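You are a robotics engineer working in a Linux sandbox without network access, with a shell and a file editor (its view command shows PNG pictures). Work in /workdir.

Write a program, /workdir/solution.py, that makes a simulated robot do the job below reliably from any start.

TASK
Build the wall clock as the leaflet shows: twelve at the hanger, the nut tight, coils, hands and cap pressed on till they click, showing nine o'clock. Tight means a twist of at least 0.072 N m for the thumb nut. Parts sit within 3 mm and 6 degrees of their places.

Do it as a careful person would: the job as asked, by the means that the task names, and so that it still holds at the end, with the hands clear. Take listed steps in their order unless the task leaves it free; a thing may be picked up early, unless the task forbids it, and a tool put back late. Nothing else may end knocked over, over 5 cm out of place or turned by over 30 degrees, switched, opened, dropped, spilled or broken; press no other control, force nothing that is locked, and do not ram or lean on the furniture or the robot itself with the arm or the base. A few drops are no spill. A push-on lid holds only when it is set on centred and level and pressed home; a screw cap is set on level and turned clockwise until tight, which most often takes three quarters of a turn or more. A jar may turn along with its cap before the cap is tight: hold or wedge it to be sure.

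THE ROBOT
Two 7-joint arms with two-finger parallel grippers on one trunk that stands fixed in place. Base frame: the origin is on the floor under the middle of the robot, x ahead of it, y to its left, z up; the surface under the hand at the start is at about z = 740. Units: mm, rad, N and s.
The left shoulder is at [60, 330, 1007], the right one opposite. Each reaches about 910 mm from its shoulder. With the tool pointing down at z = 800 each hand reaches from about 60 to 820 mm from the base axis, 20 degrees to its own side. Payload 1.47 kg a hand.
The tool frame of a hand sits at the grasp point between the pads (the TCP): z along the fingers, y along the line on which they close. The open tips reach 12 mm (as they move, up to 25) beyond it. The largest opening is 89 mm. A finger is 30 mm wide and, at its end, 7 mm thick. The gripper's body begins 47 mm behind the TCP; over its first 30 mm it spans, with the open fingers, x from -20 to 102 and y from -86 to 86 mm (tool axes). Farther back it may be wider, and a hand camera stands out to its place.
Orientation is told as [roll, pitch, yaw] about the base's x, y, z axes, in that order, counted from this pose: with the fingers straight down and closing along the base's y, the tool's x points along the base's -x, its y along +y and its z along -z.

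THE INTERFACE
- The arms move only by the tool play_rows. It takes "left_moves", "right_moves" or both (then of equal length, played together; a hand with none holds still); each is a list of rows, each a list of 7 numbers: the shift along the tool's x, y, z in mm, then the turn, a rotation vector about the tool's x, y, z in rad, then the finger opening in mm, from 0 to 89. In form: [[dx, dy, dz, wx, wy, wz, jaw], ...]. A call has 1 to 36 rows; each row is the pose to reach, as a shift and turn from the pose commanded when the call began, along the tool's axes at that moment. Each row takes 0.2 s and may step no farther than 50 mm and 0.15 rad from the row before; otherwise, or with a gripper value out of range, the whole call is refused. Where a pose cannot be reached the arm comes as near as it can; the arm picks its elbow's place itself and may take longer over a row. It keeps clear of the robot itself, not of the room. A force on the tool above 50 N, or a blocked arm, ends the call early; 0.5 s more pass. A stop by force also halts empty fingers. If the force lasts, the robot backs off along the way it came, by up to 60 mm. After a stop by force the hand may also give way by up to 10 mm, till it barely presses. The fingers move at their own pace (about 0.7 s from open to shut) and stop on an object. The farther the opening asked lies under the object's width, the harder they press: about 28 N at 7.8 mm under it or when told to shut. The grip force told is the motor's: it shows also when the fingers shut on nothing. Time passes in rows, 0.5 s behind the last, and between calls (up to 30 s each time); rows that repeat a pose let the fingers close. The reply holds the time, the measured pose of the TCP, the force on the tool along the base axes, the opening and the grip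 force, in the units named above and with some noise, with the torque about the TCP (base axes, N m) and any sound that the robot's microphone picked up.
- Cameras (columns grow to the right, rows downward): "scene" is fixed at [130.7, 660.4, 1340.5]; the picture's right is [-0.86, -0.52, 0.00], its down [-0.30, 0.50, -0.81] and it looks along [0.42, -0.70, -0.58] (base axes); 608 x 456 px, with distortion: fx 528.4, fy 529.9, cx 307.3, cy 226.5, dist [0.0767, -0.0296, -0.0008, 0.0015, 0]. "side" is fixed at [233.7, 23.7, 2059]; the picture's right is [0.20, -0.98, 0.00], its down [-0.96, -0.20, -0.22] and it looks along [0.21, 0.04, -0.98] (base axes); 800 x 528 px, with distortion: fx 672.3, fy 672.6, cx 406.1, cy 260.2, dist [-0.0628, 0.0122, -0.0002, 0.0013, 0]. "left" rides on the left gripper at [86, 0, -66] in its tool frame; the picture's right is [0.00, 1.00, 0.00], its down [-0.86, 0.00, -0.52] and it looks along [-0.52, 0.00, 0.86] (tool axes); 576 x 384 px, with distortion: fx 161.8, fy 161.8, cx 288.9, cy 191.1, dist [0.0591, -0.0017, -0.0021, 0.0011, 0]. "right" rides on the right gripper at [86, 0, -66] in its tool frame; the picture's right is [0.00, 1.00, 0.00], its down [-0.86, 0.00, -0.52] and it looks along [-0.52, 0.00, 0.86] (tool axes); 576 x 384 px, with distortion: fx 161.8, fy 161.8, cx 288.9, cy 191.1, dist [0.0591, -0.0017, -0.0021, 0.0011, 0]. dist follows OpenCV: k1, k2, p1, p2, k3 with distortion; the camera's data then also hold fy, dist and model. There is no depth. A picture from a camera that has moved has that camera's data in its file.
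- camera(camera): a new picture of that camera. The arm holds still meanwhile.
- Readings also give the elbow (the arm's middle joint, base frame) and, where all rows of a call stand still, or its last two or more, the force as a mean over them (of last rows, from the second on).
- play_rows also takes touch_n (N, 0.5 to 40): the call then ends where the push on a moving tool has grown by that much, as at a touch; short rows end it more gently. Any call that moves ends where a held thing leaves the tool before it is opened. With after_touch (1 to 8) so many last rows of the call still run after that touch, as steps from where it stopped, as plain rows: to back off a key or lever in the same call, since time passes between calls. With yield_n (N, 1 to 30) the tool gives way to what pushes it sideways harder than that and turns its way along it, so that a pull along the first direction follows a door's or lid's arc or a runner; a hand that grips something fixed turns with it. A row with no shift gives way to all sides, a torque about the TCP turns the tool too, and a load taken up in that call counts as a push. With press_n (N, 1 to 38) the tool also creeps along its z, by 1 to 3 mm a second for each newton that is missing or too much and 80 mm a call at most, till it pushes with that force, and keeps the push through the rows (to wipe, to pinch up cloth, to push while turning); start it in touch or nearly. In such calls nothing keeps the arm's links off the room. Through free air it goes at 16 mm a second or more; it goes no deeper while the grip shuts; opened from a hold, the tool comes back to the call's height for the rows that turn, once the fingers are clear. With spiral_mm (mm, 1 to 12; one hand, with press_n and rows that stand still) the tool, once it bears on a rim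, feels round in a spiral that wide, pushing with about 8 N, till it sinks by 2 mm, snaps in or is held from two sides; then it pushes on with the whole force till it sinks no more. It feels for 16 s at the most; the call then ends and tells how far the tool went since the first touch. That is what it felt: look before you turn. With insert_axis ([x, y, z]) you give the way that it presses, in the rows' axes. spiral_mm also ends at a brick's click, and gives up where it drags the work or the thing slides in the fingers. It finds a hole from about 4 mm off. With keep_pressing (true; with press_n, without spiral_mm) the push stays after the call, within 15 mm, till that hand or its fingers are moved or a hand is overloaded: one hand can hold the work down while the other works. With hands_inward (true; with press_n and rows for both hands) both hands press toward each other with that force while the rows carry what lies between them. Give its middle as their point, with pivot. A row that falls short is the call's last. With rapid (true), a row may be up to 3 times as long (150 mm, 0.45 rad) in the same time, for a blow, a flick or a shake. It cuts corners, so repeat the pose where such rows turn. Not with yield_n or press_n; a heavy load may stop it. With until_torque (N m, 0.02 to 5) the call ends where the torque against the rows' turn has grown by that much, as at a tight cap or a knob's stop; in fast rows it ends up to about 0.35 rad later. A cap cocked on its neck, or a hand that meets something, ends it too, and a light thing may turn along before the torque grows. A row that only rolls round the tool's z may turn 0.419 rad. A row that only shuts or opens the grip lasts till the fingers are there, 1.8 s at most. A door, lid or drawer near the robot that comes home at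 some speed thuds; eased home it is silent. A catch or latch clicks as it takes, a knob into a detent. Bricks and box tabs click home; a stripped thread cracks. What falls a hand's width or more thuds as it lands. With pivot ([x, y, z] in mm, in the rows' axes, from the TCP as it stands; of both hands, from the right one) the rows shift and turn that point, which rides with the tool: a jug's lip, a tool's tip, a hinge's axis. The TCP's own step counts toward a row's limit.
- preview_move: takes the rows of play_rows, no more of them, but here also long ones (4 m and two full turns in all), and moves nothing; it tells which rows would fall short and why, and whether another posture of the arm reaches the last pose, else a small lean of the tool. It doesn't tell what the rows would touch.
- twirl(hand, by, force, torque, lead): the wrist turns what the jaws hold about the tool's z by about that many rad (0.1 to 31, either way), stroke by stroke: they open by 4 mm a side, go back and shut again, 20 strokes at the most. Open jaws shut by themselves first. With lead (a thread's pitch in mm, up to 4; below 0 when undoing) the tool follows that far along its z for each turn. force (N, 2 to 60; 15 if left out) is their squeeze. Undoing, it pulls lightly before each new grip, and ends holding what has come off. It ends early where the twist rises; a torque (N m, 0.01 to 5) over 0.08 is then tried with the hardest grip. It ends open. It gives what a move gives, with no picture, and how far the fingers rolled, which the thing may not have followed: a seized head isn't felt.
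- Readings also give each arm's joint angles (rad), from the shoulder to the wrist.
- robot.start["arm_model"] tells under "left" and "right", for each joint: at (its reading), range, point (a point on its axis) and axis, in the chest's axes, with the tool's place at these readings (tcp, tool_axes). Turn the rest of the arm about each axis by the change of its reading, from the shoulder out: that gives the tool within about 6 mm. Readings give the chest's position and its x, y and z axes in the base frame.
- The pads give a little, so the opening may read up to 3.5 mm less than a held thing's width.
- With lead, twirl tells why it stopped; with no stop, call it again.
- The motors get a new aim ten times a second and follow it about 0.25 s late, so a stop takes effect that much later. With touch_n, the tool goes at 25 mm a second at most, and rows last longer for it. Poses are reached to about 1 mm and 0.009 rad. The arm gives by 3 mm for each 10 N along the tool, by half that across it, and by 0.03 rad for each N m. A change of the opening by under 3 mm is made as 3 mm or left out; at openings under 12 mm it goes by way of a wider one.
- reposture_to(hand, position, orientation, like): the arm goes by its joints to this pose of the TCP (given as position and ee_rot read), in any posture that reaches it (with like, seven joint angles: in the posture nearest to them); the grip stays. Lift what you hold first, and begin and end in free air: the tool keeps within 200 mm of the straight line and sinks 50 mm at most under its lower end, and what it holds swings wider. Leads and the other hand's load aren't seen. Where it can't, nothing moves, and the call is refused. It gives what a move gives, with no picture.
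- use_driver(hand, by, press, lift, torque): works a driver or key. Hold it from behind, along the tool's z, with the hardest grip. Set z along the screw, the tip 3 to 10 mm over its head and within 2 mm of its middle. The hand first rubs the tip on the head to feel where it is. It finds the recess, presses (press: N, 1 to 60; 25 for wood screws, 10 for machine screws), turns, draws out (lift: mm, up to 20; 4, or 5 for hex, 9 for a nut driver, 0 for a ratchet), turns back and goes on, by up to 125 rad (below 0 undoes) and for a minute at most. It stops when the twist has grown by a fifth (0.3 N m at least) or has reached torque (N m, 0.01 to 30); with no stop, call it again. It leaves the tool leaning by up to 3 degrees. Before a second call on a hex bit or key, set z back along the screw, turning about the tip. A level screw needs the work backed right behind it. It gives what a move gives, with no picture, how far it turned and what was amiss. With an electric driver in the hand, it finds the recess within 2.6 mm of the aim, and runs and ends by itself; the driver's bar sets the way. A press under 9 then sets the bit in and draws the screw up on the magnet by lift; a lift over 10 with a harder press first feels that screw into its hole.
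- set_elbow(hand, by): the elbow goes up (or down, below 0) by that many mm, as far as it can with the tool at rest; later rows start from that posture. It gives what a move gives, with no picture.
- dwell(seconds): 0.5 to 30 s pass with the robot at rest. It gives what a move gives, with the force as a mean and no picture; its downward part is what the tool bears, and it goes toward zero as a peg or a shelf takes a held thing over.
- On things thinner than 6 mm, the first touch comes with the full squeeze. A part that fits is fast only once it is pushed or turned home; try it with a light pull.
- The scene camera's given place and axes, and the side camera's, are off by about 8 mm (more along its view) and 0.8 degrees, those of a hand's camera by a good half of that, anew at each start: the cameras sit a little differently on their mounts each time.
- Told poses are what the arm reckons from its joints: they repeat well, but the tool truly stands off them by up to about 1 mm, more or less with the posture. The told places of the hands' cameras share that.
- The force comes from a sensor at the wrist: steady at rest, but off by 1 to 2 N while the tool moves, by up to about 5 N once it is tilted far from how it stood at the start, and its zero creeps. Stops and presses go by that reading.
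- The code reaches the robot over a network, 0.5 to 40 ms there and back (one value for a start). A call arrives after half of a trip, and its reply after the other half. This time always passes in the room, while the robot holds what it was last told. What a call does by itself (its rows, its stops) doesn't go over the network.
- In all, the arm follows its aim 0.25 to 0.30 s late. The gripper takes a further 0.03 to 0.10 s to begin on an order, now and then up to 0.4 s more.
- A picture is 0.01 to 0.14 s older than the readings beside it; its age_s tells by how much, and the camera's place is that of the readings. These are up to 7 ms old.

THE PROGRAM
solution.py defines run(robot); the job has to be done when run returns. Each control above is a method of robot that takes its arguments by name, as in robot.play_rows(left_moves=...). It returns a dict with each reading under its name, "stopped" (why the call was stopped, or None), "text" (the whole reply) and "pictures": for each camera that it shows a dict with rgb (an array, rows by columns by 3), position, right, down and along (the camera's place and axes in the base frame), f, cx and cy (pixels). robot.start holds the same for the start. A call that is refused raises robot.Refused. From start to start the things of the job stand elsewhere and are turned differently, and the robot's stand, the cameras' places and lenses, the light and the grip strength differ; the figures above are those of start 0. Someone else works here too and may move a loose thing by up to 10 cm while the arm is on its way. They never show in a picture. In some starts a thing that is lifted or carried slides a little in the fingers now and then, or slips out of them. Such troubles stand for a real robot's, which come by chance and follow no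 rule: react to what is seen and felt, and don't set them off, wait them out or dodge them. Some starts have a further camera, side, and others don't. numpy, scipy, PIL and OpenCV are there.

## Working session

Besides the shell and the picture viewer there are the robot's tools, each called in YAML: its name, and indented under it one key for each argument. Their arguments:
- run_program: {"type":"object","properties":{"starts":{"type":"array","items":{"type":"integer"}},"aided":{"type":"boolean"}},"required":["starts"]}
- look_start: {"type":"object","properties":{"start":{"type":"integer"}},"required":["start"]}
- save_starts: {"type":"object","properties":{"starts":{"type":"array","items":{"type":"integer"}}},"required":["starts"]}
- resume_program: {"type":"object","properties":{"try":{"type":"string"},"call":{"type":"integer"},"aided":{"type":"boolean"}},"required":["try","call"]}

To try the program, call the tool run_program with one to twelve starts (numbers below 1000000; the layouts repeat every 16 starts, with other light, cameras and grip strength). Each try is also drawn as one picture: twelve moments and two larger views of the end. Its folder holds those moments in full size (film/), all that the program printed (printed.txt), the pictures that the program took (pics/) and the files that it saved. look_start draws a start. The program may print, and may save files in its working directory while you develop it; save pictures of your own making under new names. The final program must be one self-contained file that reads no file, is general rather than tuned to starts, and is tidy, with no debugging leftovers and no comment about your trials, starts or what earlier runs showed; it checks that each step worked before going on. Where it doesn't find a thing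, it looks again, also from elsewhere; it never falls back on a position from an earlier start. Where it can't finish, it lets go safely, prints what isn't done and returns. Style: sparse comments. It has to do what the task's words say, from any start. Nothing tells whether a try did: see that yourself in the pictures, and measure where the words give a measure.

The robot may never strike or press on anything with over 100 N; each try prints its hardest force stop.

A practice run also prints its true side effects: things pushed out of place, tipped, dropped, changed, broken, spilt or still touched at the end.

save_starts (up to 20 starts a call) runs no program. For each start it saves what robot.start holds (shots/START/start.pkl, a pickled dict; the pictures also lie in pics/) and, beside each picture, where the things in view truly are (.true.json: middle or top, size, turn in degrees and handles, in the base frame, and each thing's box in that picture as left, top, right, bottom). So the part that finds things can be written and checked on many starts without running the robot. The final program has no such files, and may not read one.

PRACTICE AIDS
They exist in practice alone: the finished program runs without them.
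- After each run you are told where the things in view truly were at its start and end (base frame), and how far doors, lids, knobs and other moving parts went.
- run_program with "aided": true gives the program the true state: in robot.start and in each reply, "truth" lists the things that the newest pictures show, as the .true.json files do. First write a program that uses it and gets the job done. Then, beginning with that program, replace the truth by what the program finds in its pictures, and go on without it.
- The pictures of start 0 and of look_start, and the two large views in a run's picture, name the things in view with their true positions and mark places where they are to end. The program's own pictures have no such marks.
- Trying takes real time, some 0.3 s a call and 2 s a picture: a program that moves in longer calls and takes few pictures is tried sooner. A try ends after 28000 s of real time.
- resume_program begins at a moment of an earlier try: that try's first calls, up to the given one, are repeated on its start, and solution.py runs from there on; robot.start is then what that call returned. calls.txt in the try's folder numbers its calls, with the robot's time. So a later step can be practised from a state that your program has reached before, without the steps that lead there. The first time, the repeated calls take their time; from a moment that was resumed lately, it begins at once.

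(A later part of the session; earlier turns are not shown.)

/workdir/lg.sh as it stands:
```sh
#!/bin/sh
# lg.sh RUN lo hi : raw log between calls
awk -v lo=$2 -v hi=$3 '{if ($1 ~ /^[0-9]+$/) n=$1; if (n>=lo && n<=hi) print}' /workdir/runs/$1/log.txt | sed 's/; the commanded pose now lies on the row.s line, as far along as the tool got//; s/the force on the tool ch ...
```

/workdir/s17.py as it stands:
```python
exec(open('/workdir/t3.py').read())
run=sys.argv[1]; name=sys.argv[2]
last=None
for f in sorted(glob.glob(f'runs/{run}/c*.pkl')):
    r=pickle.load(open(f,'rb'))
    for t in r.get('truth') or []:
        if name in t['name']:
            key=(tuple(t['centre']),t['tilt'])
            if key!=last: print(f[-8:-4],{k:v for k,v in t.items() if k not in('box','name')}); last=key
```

```bash
cd /workdir; cat > ev.sh <<'EOF'
#!/bin/sh
# ev.sh RUN lo hi [pattern] [width]
awk -v lo=$2 -v hi=$3 '{if ($1 ~ /^#[0-9]+$/) n=substr($1,2)+0; if (n>=lo && n<=hi) print}' /workdir/runs/$1/out.txt | grep -E "${4:-.}" | sed -E 's/ \[[0-9.]+s\]$//; s/^ +//; s/ t[0-9]+ / /; s/\[ +/[/g; s/ +/ /g' | cut -c1-${5:-170}
EOF
chmod +x ev.sh; ./ev.sh 019_start0 0 900 'examine|held_as|press|push_home|on_post|Once|refcheck|ease_in|screw|plan_ferry' 150
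```

```text
#71 examine movement at [707. -108. 760.] -> movement p[698. -112.1 752. ] yaw -178.8 tilt 0 sc 0.48 | err [-0. 0.1 0.3] T0 dyaw 0.2
#71 plan_ferry right az 90 lean 0 x_up 0.00 pt [0. 0. 17.7] jaw 20
#93 examine movement at [371. -175. 748.] -> movement p[375.6 -168.9 740. ] yaw 117.1 tilt 0 sc 0.50 | err [0.2 -0. 0.3] T0 dyaw 0.1
#100 refcheck case [-0.1 0.3 0. ] 0.55
#100 held_as_seen expected [558.6 90. 785.8] seen movement p[559.3 90.1 786.4] yaw -0.1 tilt 2 sc 0.51 | err [0.5 0.2 0.4] T0 dyaw -0.1
#102 ease_in off [0.5 -0.1 1.1]
#129 refcheck case [-0. 0.1 0. ] 0.12
#129 held_as_seen expected [558.2 90.2 822.6] seen dial p[558.5 90.5 822.3] yaw -0.3 tilt 0 sc 0.72 | err [0.5 0.5 0.7] T0 dyaw -0.3
#131 ease_in off [-0.2 0.1 0.6]
#155 examine coil at [544. -36. 752.] -> coil p[542.5 -34.7 752. ] yaw -6.6 tilt 0 sc 0.55 | err [-0.5 0.3 0.2] T0
#165 refcheck face [0.3 0.2 0. ] 0.29
#165 held_as_seen expected [617.7 90.2 793.9] seen coil p[617.7 90.2 792.8] yaw 22.2 tilt 0 sc 0.00 | err [-1.3 0.2 -1. ] T0
#167 ease_in off [-0.4 0. 0.1]
#169 press 22.0 fastened True foot [616.9 90.8 777.1] F [1.3 -2.2 0.5]
#179 on_post coil p[618.6 92. 780.7] yaw -3.5 tilt 0 sc 0.27 | err [0.6 1. 0.9] T0 rise 0.7
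#193 examine coil at [441. 16. 740.] -> coil p[437.7 20.1 740. ] yaw -14.3 tilt 0 sc 0.52 | err [-0.3 0.1 0.2] T0
#200 refcheck face [-0.1 0.5 0. ] 0.25
#200 held_as_seen expected [557.4 150.5 793. ] seen coil p[557.4 150.5 795.8] yaw 75.2 tilt 0 sc 0.00 | err [0.4 -0.5 -0. ] T1
#202 ease_in off [0.5 -0.3 1.8]
#204 press 22.0 fastened True foot [557.9 150.5 780.4] F [0.3 -0.7 0.5]
#212 on_post coil p[558.5 152.3 779.4] yaw -4.7 tilt 0 sc 0.24 | err [0.5 1.3 -0.4] T0 rise -0.6
#226 examine coil at [544. -97. 752.] -> coil p[568.1 -140.3 752. ] yaw 18.3 tilt 0 sc 0.56 | err [0.1 0.7 0.2] T0
#226 plan_ferry left az 90 lean 0 x_up 0.00 pt [0. 0. 22.9] jaw 33
#248 examine coil at [543. -70. 752.] -> coil p[542.9 -70.5 752. ] yaw -9.2 tilt 0 sc 0.59 | err [-0.1 0.5 0.2] T0
#248 plan_ferry left az 90 lean 0 x_up 0.00 pt [0. 0. 22.9] jaw 33
#270 examine coil at [543. -55. 752.] -> coil p[543.2 -55.8 752. ] yaw 17.5 tilt 0 sc 0.56 | err [0.2 -0.8 0.2] T0
#270 plan_ferry left az 90 lean 0 x_up 0.00 pt [0. 0. 22.9] jaw 33
#292 examine coil at [558. -56. 752.] -> coil p[558.4 -56.2 752. ] yaw 10.4 tilt 0 sc 0.57 | err [-0.6 -0.2 0.2] T0
#292 plan_ferry left az 90 lean 0 x_up 0.00 pt [0. 0. 22.9] jaw 33
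#314 examine coil at [558. -56. 752.] -> coil p[558.2 -54.8 752. ] yaw -1.9 tilt 0 sc 0.56 | err [0.2 0.2 0.2] T0
#314 plan_ferry left az 90 lean 0 x_up 0.00 pt [0. 0. 22.9] jaw 33
#336 examine coil at [558. -55. 752.] -> coil p[557.2 -55.8 752. ] yaw 14.9 tilt 0 sc 0.54 | err [0.2 -0.8 0.2] T0
Once more, as the coil lies awkwardly in the fingers
#365 examine coil at [558. -55. 752.] -> coil p[557.3 -55.3 752. ] yaw -1.0 tilt 0 sc 0.52 | err [0.3 -0.3 0.2] T0
#374 refcheck face [-0. 0. 0.] 0.32
#374 held_as_seen expected [498.2 89.5 794.1] seen coil p[498.2 89.5 794.8] yaw -134.8 tilt 0 sc 0.00 | err [0.2 -0.5 0. ] T1
#376 ease_in off [0.1 0.2 1.7]
#378 press 22.0 fastened True foot [497.4 90.4 778.4] F [0.9 0. 0.4]
#386 on_post coil p[497.4 92.5 782.5] yaw 1.0 tilt 0 sc 0.23 | err [0.4 1.5 0.7] T0 rise 2.5
#406 examine coil at [431. -104. 740.] -> None
#441 examine coil at [363. -50. 740.] -> None
#457 examine coil at [619. 20. 752.] -> None
#470 examine coil at [647. -199. 740.] -> None
#514 examine coil at [431. -105. 740.] -> None
#532 examine coil at [642. 126. 752.] -> None
#550 examine coil at [644. 55. 752.] -> None
#570 examine coil at [519. -138. 752.] -> None
#584 examine coil at [364. -49. 740.] -> None
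#630 examine coil at [585. 5. 752.] -> None
#649 examine coil at [627. -181. 752.] -> None
#666 examine coil at [431. -105. 740.] -> coil p[429.4 -103.9 752.5] yaw 117.7 tilt 139 sc 0.42 | err [-0.5 -0.2 -0.6] T139
#666 plan_ferry left az -43 lean 60 x_up 0.87 pt [-7. 0. 22.9] jaw 33
#683 examine coil at [498. -70. 752.] -> coil p[507.7 -67.7 752. ] yaw -1.5 tilt 0 sc 0.55 | err [-0.3 0.3 0.2] T0
#693 refcheck face [0. 0.2 0. ] 0.30
#693 held_as_seen expected [557.7 31. 793.2] seen coil p[557.7 31. 793.9] yaw -44.9 tilt 0 sc 0.00 | err [0.7 -0. 0.1] T0
#695 ease_in off [0.7 0.1 1.6]
#697 press 22.0 fastened True foot [557.7 31. 778.6] F [0.8 -1.8 0.4]
#707 on_post coil p[555.9 31.1 779.8] yaw -2.4 tilt 0 sc 0.20 | err [-1.1 0.1 0. ] T0 rise -0.2
#721 examine nut at [519. -138. 752.] -> nut p[519.3 -137.9 752. ] yaw -0.0 tilt 0 sc 0.54 | err [0.3 0.1 0. ] T0
#728 refcheck face [0.1 0.1 0. ] 0.24
#728 held_as_seen expected [558.7 90.6 816.9] seen nut p[558.7 90.6 817.8] yaw -22.4 tilt 0 sc 0.00 | err [0.7 0.6 0.8] T0
#730 ease_in off [0.1 -0. 5.4]
#738 screw_down fastened True
#744 on_post nut p[557.8 91.5 780.1] yaw 0.0 tilt 0 sc 0.55 | err [-0.2 0.5 0.1] T0 rise 0.1
#758 examine hour at [609. -83. 752.] -> hour p[607.8 -84.8 752. ] yaw 82.2 tilt 0 sc 0.51 | err [-0.5 -0.4 0.5] T0 dyaw 0.2
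#765 refcheck face [0.2 -0.6 0. ] 0.29
#765 held_as_seen expected [557.4 91.6 816.1] seen hour p[557.4 91.6 816.3] yaw 82.5 tilt 0 sc 0.00 | err [0. -1. -1.2] T5 dyaw 0.5
#767 ease_in off [0.2 -0.2 0.5]
#769 press 22.0 fastened True foot [557.3 91.6 786.9] F [1.2 -1.8 0.5]
#777 on_post hour p[557.4 92.4 789.1] yaw 87.5 tilt 0 sc 0.43 | err [-0.1 -0.1 -0.4] T0 dyaw 0.5 rise 0.1
#792 examine minute at [626. -180. 752.] -> minute p[625. -178. 752.] yaw -50.5 tilt 0 sc 0.50 | err [-0.3 -0.5 0.5] T0 dyaw 0.5
#792 plan_ferry right az 129 lean 0 x_up 0.00 pt [0. 0. 22.9] jaw 24
#812 examine minute at [543. -85. 752.] -> minute p[556.1 -77.9 752. ] yaw -164.6 tilt 0 sc 0.52 | err [-0.2 -0.2 0.5] T0 dyaw 0.4
#820 refcheck face [-0.1 -0.3 0. ] 0.28
#820 held_as_seen expected [557.8 92.3 816.7] seen minute p[557.8 92.3 817.7] yaw -6.1 tilt 0 sc 0.00 | err [-0.3 -0.9 0.2] T3 dyaw -0.1
#824 ease_in off [-0.1 -0.1 2.1]
#826 press 22.0 fastened True foot [556.9 92.5 794.8] F [2.5 -1.9 0.3]
#834 on_post minute p[557. 92.4 796.9] yaw -1.4 tilt 0 sc 0.39 | err [-0. -0.1 -0.6] T0 dyaw 0.6 rise 0.4
#854 examine cap at [364. -50. 740.] -> cap p[361.2 -47.2 740. ] yaw 28.5 tilt 0 sc 0.37 | err [0.2 -0.2 -0.3] T0
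#861 refcheck face [0.1 0.1 0. ] 0.26
#861 held_as_seen expected [557.8 92.5 816.6] seen cap p[557.8 92.5 816.9] yaw 45.1 tilt 0 sc 0.00 | err [-0.2 0.5 0.6] T0
#863 ease_in off [0.1 0.2 1.6]
#865 press 22.0 fastened True foot [557.4 92.3 802.7] F [3.4 -1.4 -0.3]
#873 on_post cap p[559.6 92.3 805.3] yaw 10.4 tilt 0 sc 0.14 | err [2.6 0.3 1. ] T0 rise 0.9
#887 examine cap at [449. -145. 740.] -> cap p[460.4 -184.5 751.5] yaw 180.0 tilt 165 sc 0.27 | err [-98.1 -276.5 -64. ] T0
#887 plan_ferry None None
Once more, as the fingers can't get at the cap
#894 on_post cap p[558.7 91.7 805.3] yaw 1.6 tilt 0 sc 0.19 | err [1.7 -0.3 1. ] T0 rise 0.9
```

```bash
cd /workdir && ./lg.sh 019_start0 375 381 260; ./lg.sh 019_start0 201 206 260; python3 s17.py 019_start0 'hour coil' 2>&1 | grep -E "49[0-9]" | head; ./ev.sh 019_start0 386 666 'locate|survey' 330 | head -30
```

```text
375 left=(1, [0.1, 0.13, 0.8, 0.0, -0.0, 0.0, 0.0]) -> 889.7 [505.3, 89.7, 820.5] [-0.002, 0.0, 0.011] [0.0, 0.1, 0.4] [0.0, 0.0, -0.01] 21.6 27.7 []
   >>> hover [505.3  90.2 807.1] [0.1s]
376 left=(14, [0.03, 0.11, 15.07, 0.0, 0.0, 0.0, 0.0]) touch_n=3.0 -> 893.1 [505.4, 90.4, 808.8] [-0.002, 0.0, 0.013] [0.0, -0.1, 0.9] [0.02, 0.0, -0.01] 21.6 27.8 ["stopped in row 14 (left hand): TOUCH"]
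   >>> lower short 3.2 foot [497.9  90.2 781.7] F [ 0.  -0.1  0.9] [0.0s]
   >>> ease_in off [0.1 0.2 1.7] [0.0s]
377 left=(6, [0.0, 0.0, 0.0, 0.0, 0.0, 0.0, 0.0]) press_n=22.0 insert_axis=[0.3, 0.17, 0.94] -> 894.9 [504.8, 90.7, 805.0] [-0.005, -0.009, 0.012] [-1.5, 1.0, 24.5] [0.24, 0.41, 0.01] 21.6 28.2 ['heard: snap']
378 left=(8, [0.0, 0.0, 0.0, 0.0, 0.0, 0.0, 0.0]) press_n=1.0 insert_axis=[0.3, 0.17, 0.94] -> 897.0 [504.8, 90.5, 805.5] [-0.001, -0.002, 0.012] [0.9, 0.0, 0.4] [0.0, 0.01, 0.0] 21.6 27.7 ['heard: pop']
   >>> press 22.0 fastened True foot [497.4  90.4 778.4] F [0.9 0.  0.4] [0.0s]
379 left=(3, [0.0, 0.0, 0.0, 0.0, 0.0, 0.0, 27.6]) -> 898.4 [504.8, 90.5, 805.5] [-0.001, -0.002, 0.012] [0.2, -0.1, 0.0] [0.02, 0.03, -0.01] 27.6 0.1 []
380 left=(4, [-0.09, -0.04, -45.0, 0.0, 0.0, 0.0, 27.6]) -> 899.8 [504.0, 90.6, 851.5] [-0.001, -0.002, 0.01] [0.3, -0.5, 0.1] [0.07, 0.05, -0.01] 27.6 0.0 []
381 left=(9, [-12.28, 11.45, 15.62, -0.06, -0.2, -0.53, 89.0]) -> 902.7 [516.4, 102.3, 835.0] [0.0, -0.21, 0.551] [0.2, -0.3, 0.4] [0.05, 0.03, 0.0] 88.4 0.1 []
201 left=(1, [0.04, 0.02, 2.68, -0.0, -0.0, 0.0, 0.0]) -> 421.9 [557.5, 142.9, 818.3] [-0.002, 0.002, -1.586] [0.2, -0.4, 0.3] [0.07, 0.03, 0.01] 20.3 27.6 []
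   >>> hover [557.7 142.8 804.8] [0.1s]
202 left=(14, [-0.05, 0.03, 15.08, 0.0, 0.0, 0.0, 0.0]) touch_n=3.0 -> 425.1 [558.2, 142.5, 806.6] [0.0, 0.002, -1.586] [-0.3, -0.5, 0.5] [0.09, -0.05, 0.01] 20.3 27.5 ["stopped in row 13 (left hand): TOUCH"]
   >>> lower short 3.3 foot [558.3 150.2 781.8] F [-0.3 -0.5  0.5] [0.0s]
   >>> ease_in off [ 0.5 -0.3  1.8] [0.0s]
203 left=(6, [0.0, 0.0, 0.0, 0.0, 0.0, 0.0, 0.0]) press_n=22.0 insert_axis=[0.11, -0.32, 0.94] -> 426.9 [557.7, 142.9, 805.1] [0.01, -0.002, -1.585] [-2.5, 0.3, 25.0] [0.27, 0.27, 0.03] 20.3 27.8 ['heard: snap']
204 left=(8, [0.0, 0.0, 0.0, 0.0, 0.0, 0.0, 0.0]) press_n=1.0 insert_axis=[0.11, -0.32, 0.94] -> 429.1 [557.8, 142.8, 805.2] [0.0, 0.002, -1.586] [0.3, -0.7, 0.5] [0.09, -0.06, 0.01] 20.3 27.9 []
   >>> press 22.0 fastened True foot [557.9 150.5 780.4] F [ 0.3 -0.7  0.5] [0.0s]
205 left=(3, [0.0, 0.0, 0.0, 0.0, 0.0, 0.0, 26.3]) -> 430.5 [557.7, 142.9, 805.0] [0.0, 0.002, -1.586] [-0.2, -0.4, 0.4] [0.07, -0.04, 0.01] 26.8 0.0 []
206 left=(4, [0.09, 0.0, -45.0, 0.0, 0.0, 0.0, 26.3]) -> 431.8 [556.8, 142.7, 850.0] [0.002, 0.002, -1.586] [-0.2, -0.3, 0.0] [0.06, -0.02, 0.0] 26.8 0.0 []
1001 {'centre': [498.0, 93.0, 790.0], 'size': [22.0, 22.0, 16.0], 'yaw': -127.0, 'tilt': 0, 'foot_top_z': [781.0, 798.0]}
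1004 {'centre': [498.0, 93.0, 790.0], 'size': [22.0, 22.0, 16.0], 'yaw': -127.0, 'tilt': 0, 'foot_top_z': [781.0, 798.0]}
1008 {'centre': [498.0, 93.0, 790.0], 'size': [22.0, 22.0, 16.0], 'yaw': -127.0, 'tilt': 0, 'foot_top_z': [781.0, 798.0]}
1010 {'centre': [498.0, 93.0, 790.0], 'size': [22.0, 22.0, 16.0], 'yaw': -127.0, 'tilt': 0, 'foot_top_z': [781.0, 798.0]}
1012 {'centre': [498.0, 93.0, 790.0], 'size': [22.0, 22.0, 16.0], 'yaw': -127.0, 'tilt': 0, 'foot_top_z': [781.0, 798.0]}
1014 {'centre': [498.0, 93.0, 790.0], 'size': [22.0, 22.0, 16.0], 'yaw': -127.0, 'tilt': 0, 'foot_top_z': [781.0, 798.0]}
1017 {'centre': [498.0, 93.0, 790.0], 'size': [22.0, 22.0, 16.0], 'yaw': -127.0, 'tilt': 0, 'foot_top_z': [781.0, 798.0]}
1019 {'centre': [498.0, 93.0, 790.0], 'size': [22.0, 22.0, 16.0], 'yaw': -127.0, 'tilt': 0, 'foot_top_z': [781.0, 798.0]}
1023 {'centre': [498.0, 93.0, 790.0], 'size': [22.0, 22.0, 16.0], 'yaw': -127.0, 'tilt': 0, 'foot_top_z': [781.0, 798.0]}
1025 {'centre': [498.0, 93.0, 790.0], 'size': [22.0, 22.0, 16.0], 'yaw': -127.0, 'tilt': 0, 'foot_top_z': [781.0, 798.0]}
#400 locate coil p[429.5 -103.9 752.6] yaw 102.1 tilt 138 sc 0.39 | err [-0.3 0.1 -0.5] T139
#400 locate nut p[425.6 -100.3 747.3] yaw 6.8 tilt 42 sc 0.28 | err [-91.4 35.9 -5.7] T0
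#406 locate coil p[430. -103.6 752.7] yaw 94.9 tilt 138 sc 0.37 | err [-0.1 0.1 -0.4] T139
#406 locate nut p[425.7 -100.2 747.2] yaw 6.8 tilt 42 sc 0.29 | err [-91.4 35.9 -5.8] T0
#424 survey cap(362,-49,740|0.7) coil(430,-103,740|1.9) nut(518,-138,752|0.4) cap(586,5,752|3.4) hour(608,-82,752|0.5) cap(619,19,752|2.6) minute(626,-180,752|1.0) cap(635,136,752|2.6) cap(643,55,752|1.9) minute(647,-198,740|2.0)
#435 locate coil p[364.8 -55.5 753.5] yaw 34.5 tilt 120 sc 0.13 | err [-64.4 50.8 2.4] T139
#435 locate nut p[359.4 -52.1 740. ] yaw 0.0 tilt 0 sc 0.10 | err [-159.6 85.9 -12. ] T0
#441 locate coil p[367.6 -53.4 749.6] yaw 47.2 tilt 92 sc 0.15 | err [-63.9 52.6 2.2] T139
#441 locate nut p[360.1 -51.9 740. ] yaw -0.0 tilt 0 sc 0.11 | err [-158.9 86.1 -12. ] T0
#449 locate coil p[617.7 25.8 763.4] yaw 96.1 tilt 135 sc 0.13 | err [4. -69.1 -30.4] T0
#449 locate nut p[610.3 10. 762.8] yaw 19.4 tilt 93 sc 0.19 | err [90. 151.8 6.6] T0
#457 locate coil p[620.9 28.7 763.7] yaw 97.5 tilt 133 sc 0.09 | err [7.4 -66.3 -29.9] T0
#457 locate nut p[619.5 26.2 761.7] yaw 21.6 tilt 65 sc 0.14 | err [98.1 166.9 7.3] T0
#498 survey cap(363,-49,740|1.3) coil(430,-104,740|1.8) nut(518,-138,752|0.3) cap(584,4,752|2.7) hour(608,-82,752|0.4) cap(617,19,752|2.5) minute(626,-180,752|1.1) cap(642,125,752|2.6) cap(644,55,752|1.9) minute(646,-197,740|2.0)
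#508 locate coil p[429.1 -104.5 751.6] yaw 80.2 tilt 125 sc 0.39 | err [-1.6 0.2 -0.1] T139
#508 locate nut p[425.3 -100.5 747. ] yaw 6.7 tilt 41 sc 0.26 | err [-91.8 35.7 -6. ] T0
#514 locate coil p[430.4 -103.3 753. ] yaw 128.2 tilt 138 sc 0.35 | err [0.3 0.3 -0.1] T139
#514 locate nut p[425.5 -100.5 747.1] yaw 7.0 tilt 42 sc 0.25 | err [-91.5 35.7 -5.9] T0
#524 locate coil p[644.5 122.3 765.4] yaw -104.3 tilt 138 sc 0.18 | err [31.7 33.2 -28.6] T0
#524 locate nut p[631.2 119.7 764.4] yaw -73.1 tilt 93 sc 0.24 | err [115.8 259.4 8.1] T0
#532 locate coil p[634.9 110.2 763.7] yaw -71.6 tilt 93 sc 0.10 | err [24.5 22.4 -24.7] T0
#532 locate nut p[632.1 117.8 764.5] yaw -71.5 tilt 93 sc 0.19 | err [116.8 257.5 8.3] T0
#542 locate coil p[629.8 57.8 766.4] yaw 110.6 tilt 127 sc 0.26 | err [17.6 -36.3 -26.5] T0
#542 locate nut p[635.8 56.1 761.5] yaw 12.6 tilt 54 sc 0.22 | err [114. 195.7 7.8] T0
#550 locate coil p[629.5 57.8 765.9] yaw 113.9 tilt 129 sc 0.20 | err [17.2 -36.1 -27.3] T0
#550 locate nut p[634.4 54.3 760.7] yaw 11.6 tilt 52 sc 0.24 | err [112.6 193.7 7.2] T0
#562 locate coil p[519.2 -137.8 752. ] yaw -5.9 tilt 0 sc 0.27 | err [93.2 -37.8 13.2] T139
#562 locate nut p[519.2 -137.8 752. ] yaw -0.0 tilt 0 sc 0.58 | err [0.2 0.2 0. ] T0
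#570 locate coil p[519.3 -137.8 752. ] yaw -6.5 tilt 0 sc 0.24 | err [93.3 -37.8 13.2] T139
#570 locate nut p[519.3 -137.8 752. ] yaw -0.0 tilt 0 sc 0.57 | err [0.3 0.2 0. ] T0
```

```bash
cd /workdir && ./ev.sh 019_start2 130 1000 'examine|held_as|press|push_home|on_post|Once|plan_ferry|fit1 coil' 150 | head -80
```

```text
#131 held_as_seen expected [558.7 90.5 822.7] seen dial p[558.2 91.1 823.1] yaw -0.5 tilt 0 sc 0.77 | err [0.2 0.1 0.5] T0 dyaw 0.5
#157 examine coil at [461. -89. 752.] -> coil p[458.3 -89.6 752. ] yaw -6.5 tilt 0 sc 0.51 | err [0.3 0.4 0.2] T0
#159 fit1 coil shift [0.1 -0. 0. ] tool [0.1 -0.1 0. ] sc 0.45
#164 fit1 coil shift [-0. -0.1 -0.1] tool [-0. 0.1 0.1] sc 0.25
Once more, as the coil has slid in the fingers
#176 on_post coil p[618.2 90.3 779.3] yaw -1.2 tilt 0 sc 0.11 | err [-57.8 -79.7 27.5] T0 rise -0.7
#186 examine coil at [679. 170. 752.] -> coil p[676.8 169.8 752. ] yaw 20.6 tilt 0 sc 0.54 | err [0.8 -0.2 0.2] T0
#190 fit1 coil shift [-0.6 0.3 0. ] tool [-0.7 -0.1 0. ] sc 0.47
#195 fit1 coil shift [0. -0.1 -0.3] tool [-0. 0.1 0.3] sc 0.39
#195 held_as_seen expected [618.1 90.5 793.4] seen coil p[618.1 90.5 795.1] yaw 37.6 tilt 0 sc 0.00 | err [0.1 -0.5 1.3] T1
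#199 press 22.0 fastened True foot [617.9 90.2 779.7] F [1.7 -1.5 1.3]
#207 on_post coil p[618.6 89.5 781.2] yaw -2.4 tilt 0 sc 0.31 | err [0.6 -0.5 1.4] T0 rise 1.2
#225 examine coil at [490. -38. 752.] -> coil p[487.8 -35. 752. ] yaw -4.2 tilt 0 sc 0.60 | err [-0.2 -0. 0.2] T0
#229 fit1 coil shift [-0.2 0.5 0. ] tool [-0.5 -0.2 0. ] sc 0.36
#234 fit1 coil shift [0. -0. -0.2] tool [0. 0. 0.2] sc 0.47
#234 held_as_seen expected [558.1 150. 792.7] seen coil p[558.1 150. 793.7] yaw 127.4 tilt 0 sc 0.00 | err [0.1 -1. 0.9] T0
#238 press 22.0 fastened True foot [557.3 150.1 779. ] F [1.7 -1.8 0.3]
#248 on_post coil p[554.8 151.3 779. ] yaw -1.9 tilt 0 sc 0.24 | err [-2.2 0.3 -0.8] T0 rise -1.0
#268 examine coil at [544. -36. 752.] -> coil p[542.6 -35. 752. ] yaw -13.9 tilt 0 sc 0.60 | err [-0.4 -0. 0.2] T0
#271 fit1 coil shift [-0.5 0.3 0. ] tool [-0.6 0. -0. ] sc 0.43
#276 fit1 coil shift [0. 0.2 0.1] tool [0. 0.2 -0.1] sc 0.44
#276 held_as_seen expected [497.2 90.4 793.4] seen coil p[497.2 90.4 793.9] yaw -164.8 tilt 0 sc 0.00 | err [0.2 -0.6 0.1] T0
#280 press 22.0 fastened False foot [496.7 90.9 778. ] F [-0.5 0.2 2.4]
#282 press 28.0 fastened False foot [496.7 90.9 778. ] F [0.2 -0.1 0.4]
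#288 press 30.0 fastened True foot None F [0. -0.1 -0.3]
#289 push_home fastened True
#295 on_post coil p[496. 89.9 780.9] yaw -0.0 tilt 0 sc 0.26 | err [-1. -1.1 1.1] T0 rise 0.9
#309 examine coil at [544. -96. 752.] -> coil p[542.6 -95.1 752. ] yaw -3.3 tilt 0 sc 0.55 | err [-0.4 -0.1 0.2] T0
#309 plan_ferry left az 90 lean 0 x_up 0.00 pt [0. 0. 22.9] jaw 33
#311 fit1 coil shift [0.3 -0.4 0. ] tool [-0.4 0.3 0. ] sc 0.50
#326 examine coil at [543. -84. 752.] -> coil p[544. -84.2 752. ] yaw -10.9 tilt 0 sc 0.55 | err [0. -0.2 0.2] T0
#326 plan_ferry left az 90 lean 0 x_up 0.00 pt [0. 0. 22.9] jaw 33
#328 fit1 coil shift [-0.1 0.1 0. ] tool [0.1 -0.1 0. ] sc 0.39
#343 examine coil at [544. -84. 752.] -> coil p[543.6 -84.8 752. ] yaw -3.4 tilt 0 sc 0.58 | err [0.6 -0.8 0.2] T0
#343 plan_ferry left az 90 lean 0 x_up 0.00 pt [0. 0. 22.9] jaw 33
#345 fit1 coil shift [0.1 0. 0. ] tool [0. 0.1 -0. ] sc 0.42
#360 examine coil at [543. -84. 752.] -> coil p[542.7 -84.8 752. ] yaw -0.4 tilt 0 sc 0.57 | err [-0.3 0.2 0.2] T0
#360 plan_ferry left az 90 lean 0 x_up 0.00 pt [0. 0. 22.9] jaw 33
#363 fit1 coil shift [0.4 -0.5 0. ] tool [-0.5 0.4 0. ] sc 0.43
#378 examine coil at [544. -84. 752.] -> coil p[544.3 -85. 752. ] yaw -12.6 tilt 0 sc 0.56 | err [0.3 -1. 0.2] T0
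#378 plan_ferry left az 90 lean 0 x_up 0.00 pt [0. 0. 22.9] jaw 33
#381 fit1 coil shift [0.2 -0. 0. ] tool [-0. 0.2 -0. ] sc 0.41
#396 examine coil at [544. -85. 752.] -> coil p[543.9 -85.7 752. ] yaw 1.5 tilt 0 sc 0.56 | err [-0.1 -0.7 0.2] T0
#396 plan_ferry left az 90 lean 0 x_up 0.00 pt [0. 0. 22.9] jaw 33
#401 fit1 coil shift [-0.2 0.2 0. ] tool [0.2 -0.2 0. ] sc 0.52
#418 examine coil at [543. -85. 752.] -> coil p[542.4 -84.2 752. ] yaw -15.0 tilt 0 sc 0.56 | err [-0.6 -0.2 0.2] T0
#418 plan_ferry left az 90 lean 0 x_up 0.00 pt [0. 0. 22.9] jaw 33
#423 fit1 coil shift [0.1 -0.1 0. ] tool [-0.1 0.1 0. ] sc 0.46
Once more, as the coil won't lie upright
#451 examine coil at [543. -84. 752.] -> coil p[542.2 -83.9 752. ] yaw 8.6 tilt 0 sc 0.58 | err [0.2 -0.9 0.2] T0
#455 fit1 coil shift [0.2 0. 0. ] tool [0.2 -0.2 0. ] sc 0.40
Once more, as the coil lies awkwardly in the fingers
#480 examine coil at [543. -84. 752.] -> coil p[544.2 -84.9 752. ] yaw 10.8 tilt 0 sc 0.60 | err [0.2 -0.9 0.2] T0
#480 plan_ferry left az 90 lean 0 x_up 0.00 pt [0. 0. 22.9] jaw 33
#485 fit1 coil shift [0.1 0.2 0. ] tool [0.2 0.1 -0. ] sc 0.43
#502 examine coil at [544. -85. 752.] -> coil p[543.2 -85.8 752. ] yaw 2.7 tilt 0 sc 0.56 | err [-0.8 -0.8 0.2] T0
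#502 plan_ferry left az 90 lean 0 x_up 0.00 pt [0. 0. 22.9] jaw 33
#507 fit1 coil shift [-0.1 0.5 0. ] tool [0.5 -0.1 0. ] sc 0.49
#524 examine coil at [543. -85. 752.] -> coil p[543.9 -84.7 752. ] yaw 3.4 tilt 0 sc 0.55 | err [-0.1 0.3 0.2] T0
#524 plan_ferry left az 90 lean 0 x_up 0.00 pt [0. 0. 22.9] jaw 33
#529 fit1 coil shift [0.1 -0.3 0. ] tool [-0.3 0.1 0. ] sc 0.44
#548 examine coil at [543. -84. 752.] -> coil p[544.1 -84.6 752. ] yaw 31.7 tilt 0 sc 0.59 | err [0.1 -0.6 0.2] T0
#548 plan_ferry left az 90 lean 0 x_up 0.00 pt [0. 0. 22.9] jaw 33
#552 fit1 coil shift [0.1 -0.2 0. ] tool [-0.2 0.1 -0. ] sc 0.42
#567 examine coil at [544. -84. 752.] -> coil p[540.9 -82.4 752. ] yaw -24.8 tilt 0 sc 0.56 | err [-1.1 -0.4 0.2] T0
#567 plan_ferry left az 90 lean 0 x_up 0.00 pt [0. 0. 22.9] jaw 33
#572 fit1 coil shift [0.1 0. 0. ] tool [0. 0.1 -0. ] sc 0.42
#589 examine coil at [543. -85. 752.] -> coil p[543.7 -84.1 752. ] yaw 23.6 tilt 0 sc 0.57 | err [0.7 -0.1 0.2] T0
#589 plan_ferry left az 90 lean 0 x_up 0.00 pt [0. 0. 22.9] jaw 33
#594 fit1 coil shift [0.3 -0.6 0. ] tool [-0.6 0.3 -0. ] sc 0.41
#611 examine coil at [544. -85. 752.] -> coil p[542.5 -85.1 752. ] yaw 7.9 tilt 0 sc 0.52 | err [-0.5 -1.1 0.2] T0
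#615 fit1 coil shift [0.6 -0.4 0. ] tool [0.7 -0.1 -0. ] sc 0.48
#620 fit1 coil shift [0. -0. 0.1] tool [-0. -0. -0.1] sc 0.43
#620 held_as_seen expected [557.1 29.7 793. ] seen coil p[557.1 29.7 793.9] yaw -37.4 tilt 0 sc 0.00 | err [0.1 -0.3 0.1] T1
#624 press 22.0 fastened True foot [556.4 30.2 779.3] F [2.2 -1.9 -0.4]
#632 on_post coil p[557.4 31.8 780.3] yaw -6.4 tilt 0 sc 0.25 | err [1.4 0.8 0.5] T0 rise 0.3
#648 examine nut at [543. -154. 752.] -> nut p[543.2 -155. 752. ] yaw -0.0 tilt 0 sc 0.54 | err [0.2 -0. 0. ] T0
#655 held_as_seen expected [557.6 91.5 816.2] seen nut p[557.6 91.5 817. ] yaw 22.4 tilt 0 sc 0.00 | err [-0.4 -0.5 1. ] T0
#671 on_post nut p[556.1 90.3 780.4] yaw 0.0 tilt 0 sc 0.58 | err [0.1 -0.7 0.4] T0 rise 0.4
#686 examine hour at [679. -130. 752.] -> hour p[680.9 -129.4 752. ] yaw -161.0 tilt 0 sc 0.51 | err [0.1 0.6 0.5] T0 dyaw -0.0
```

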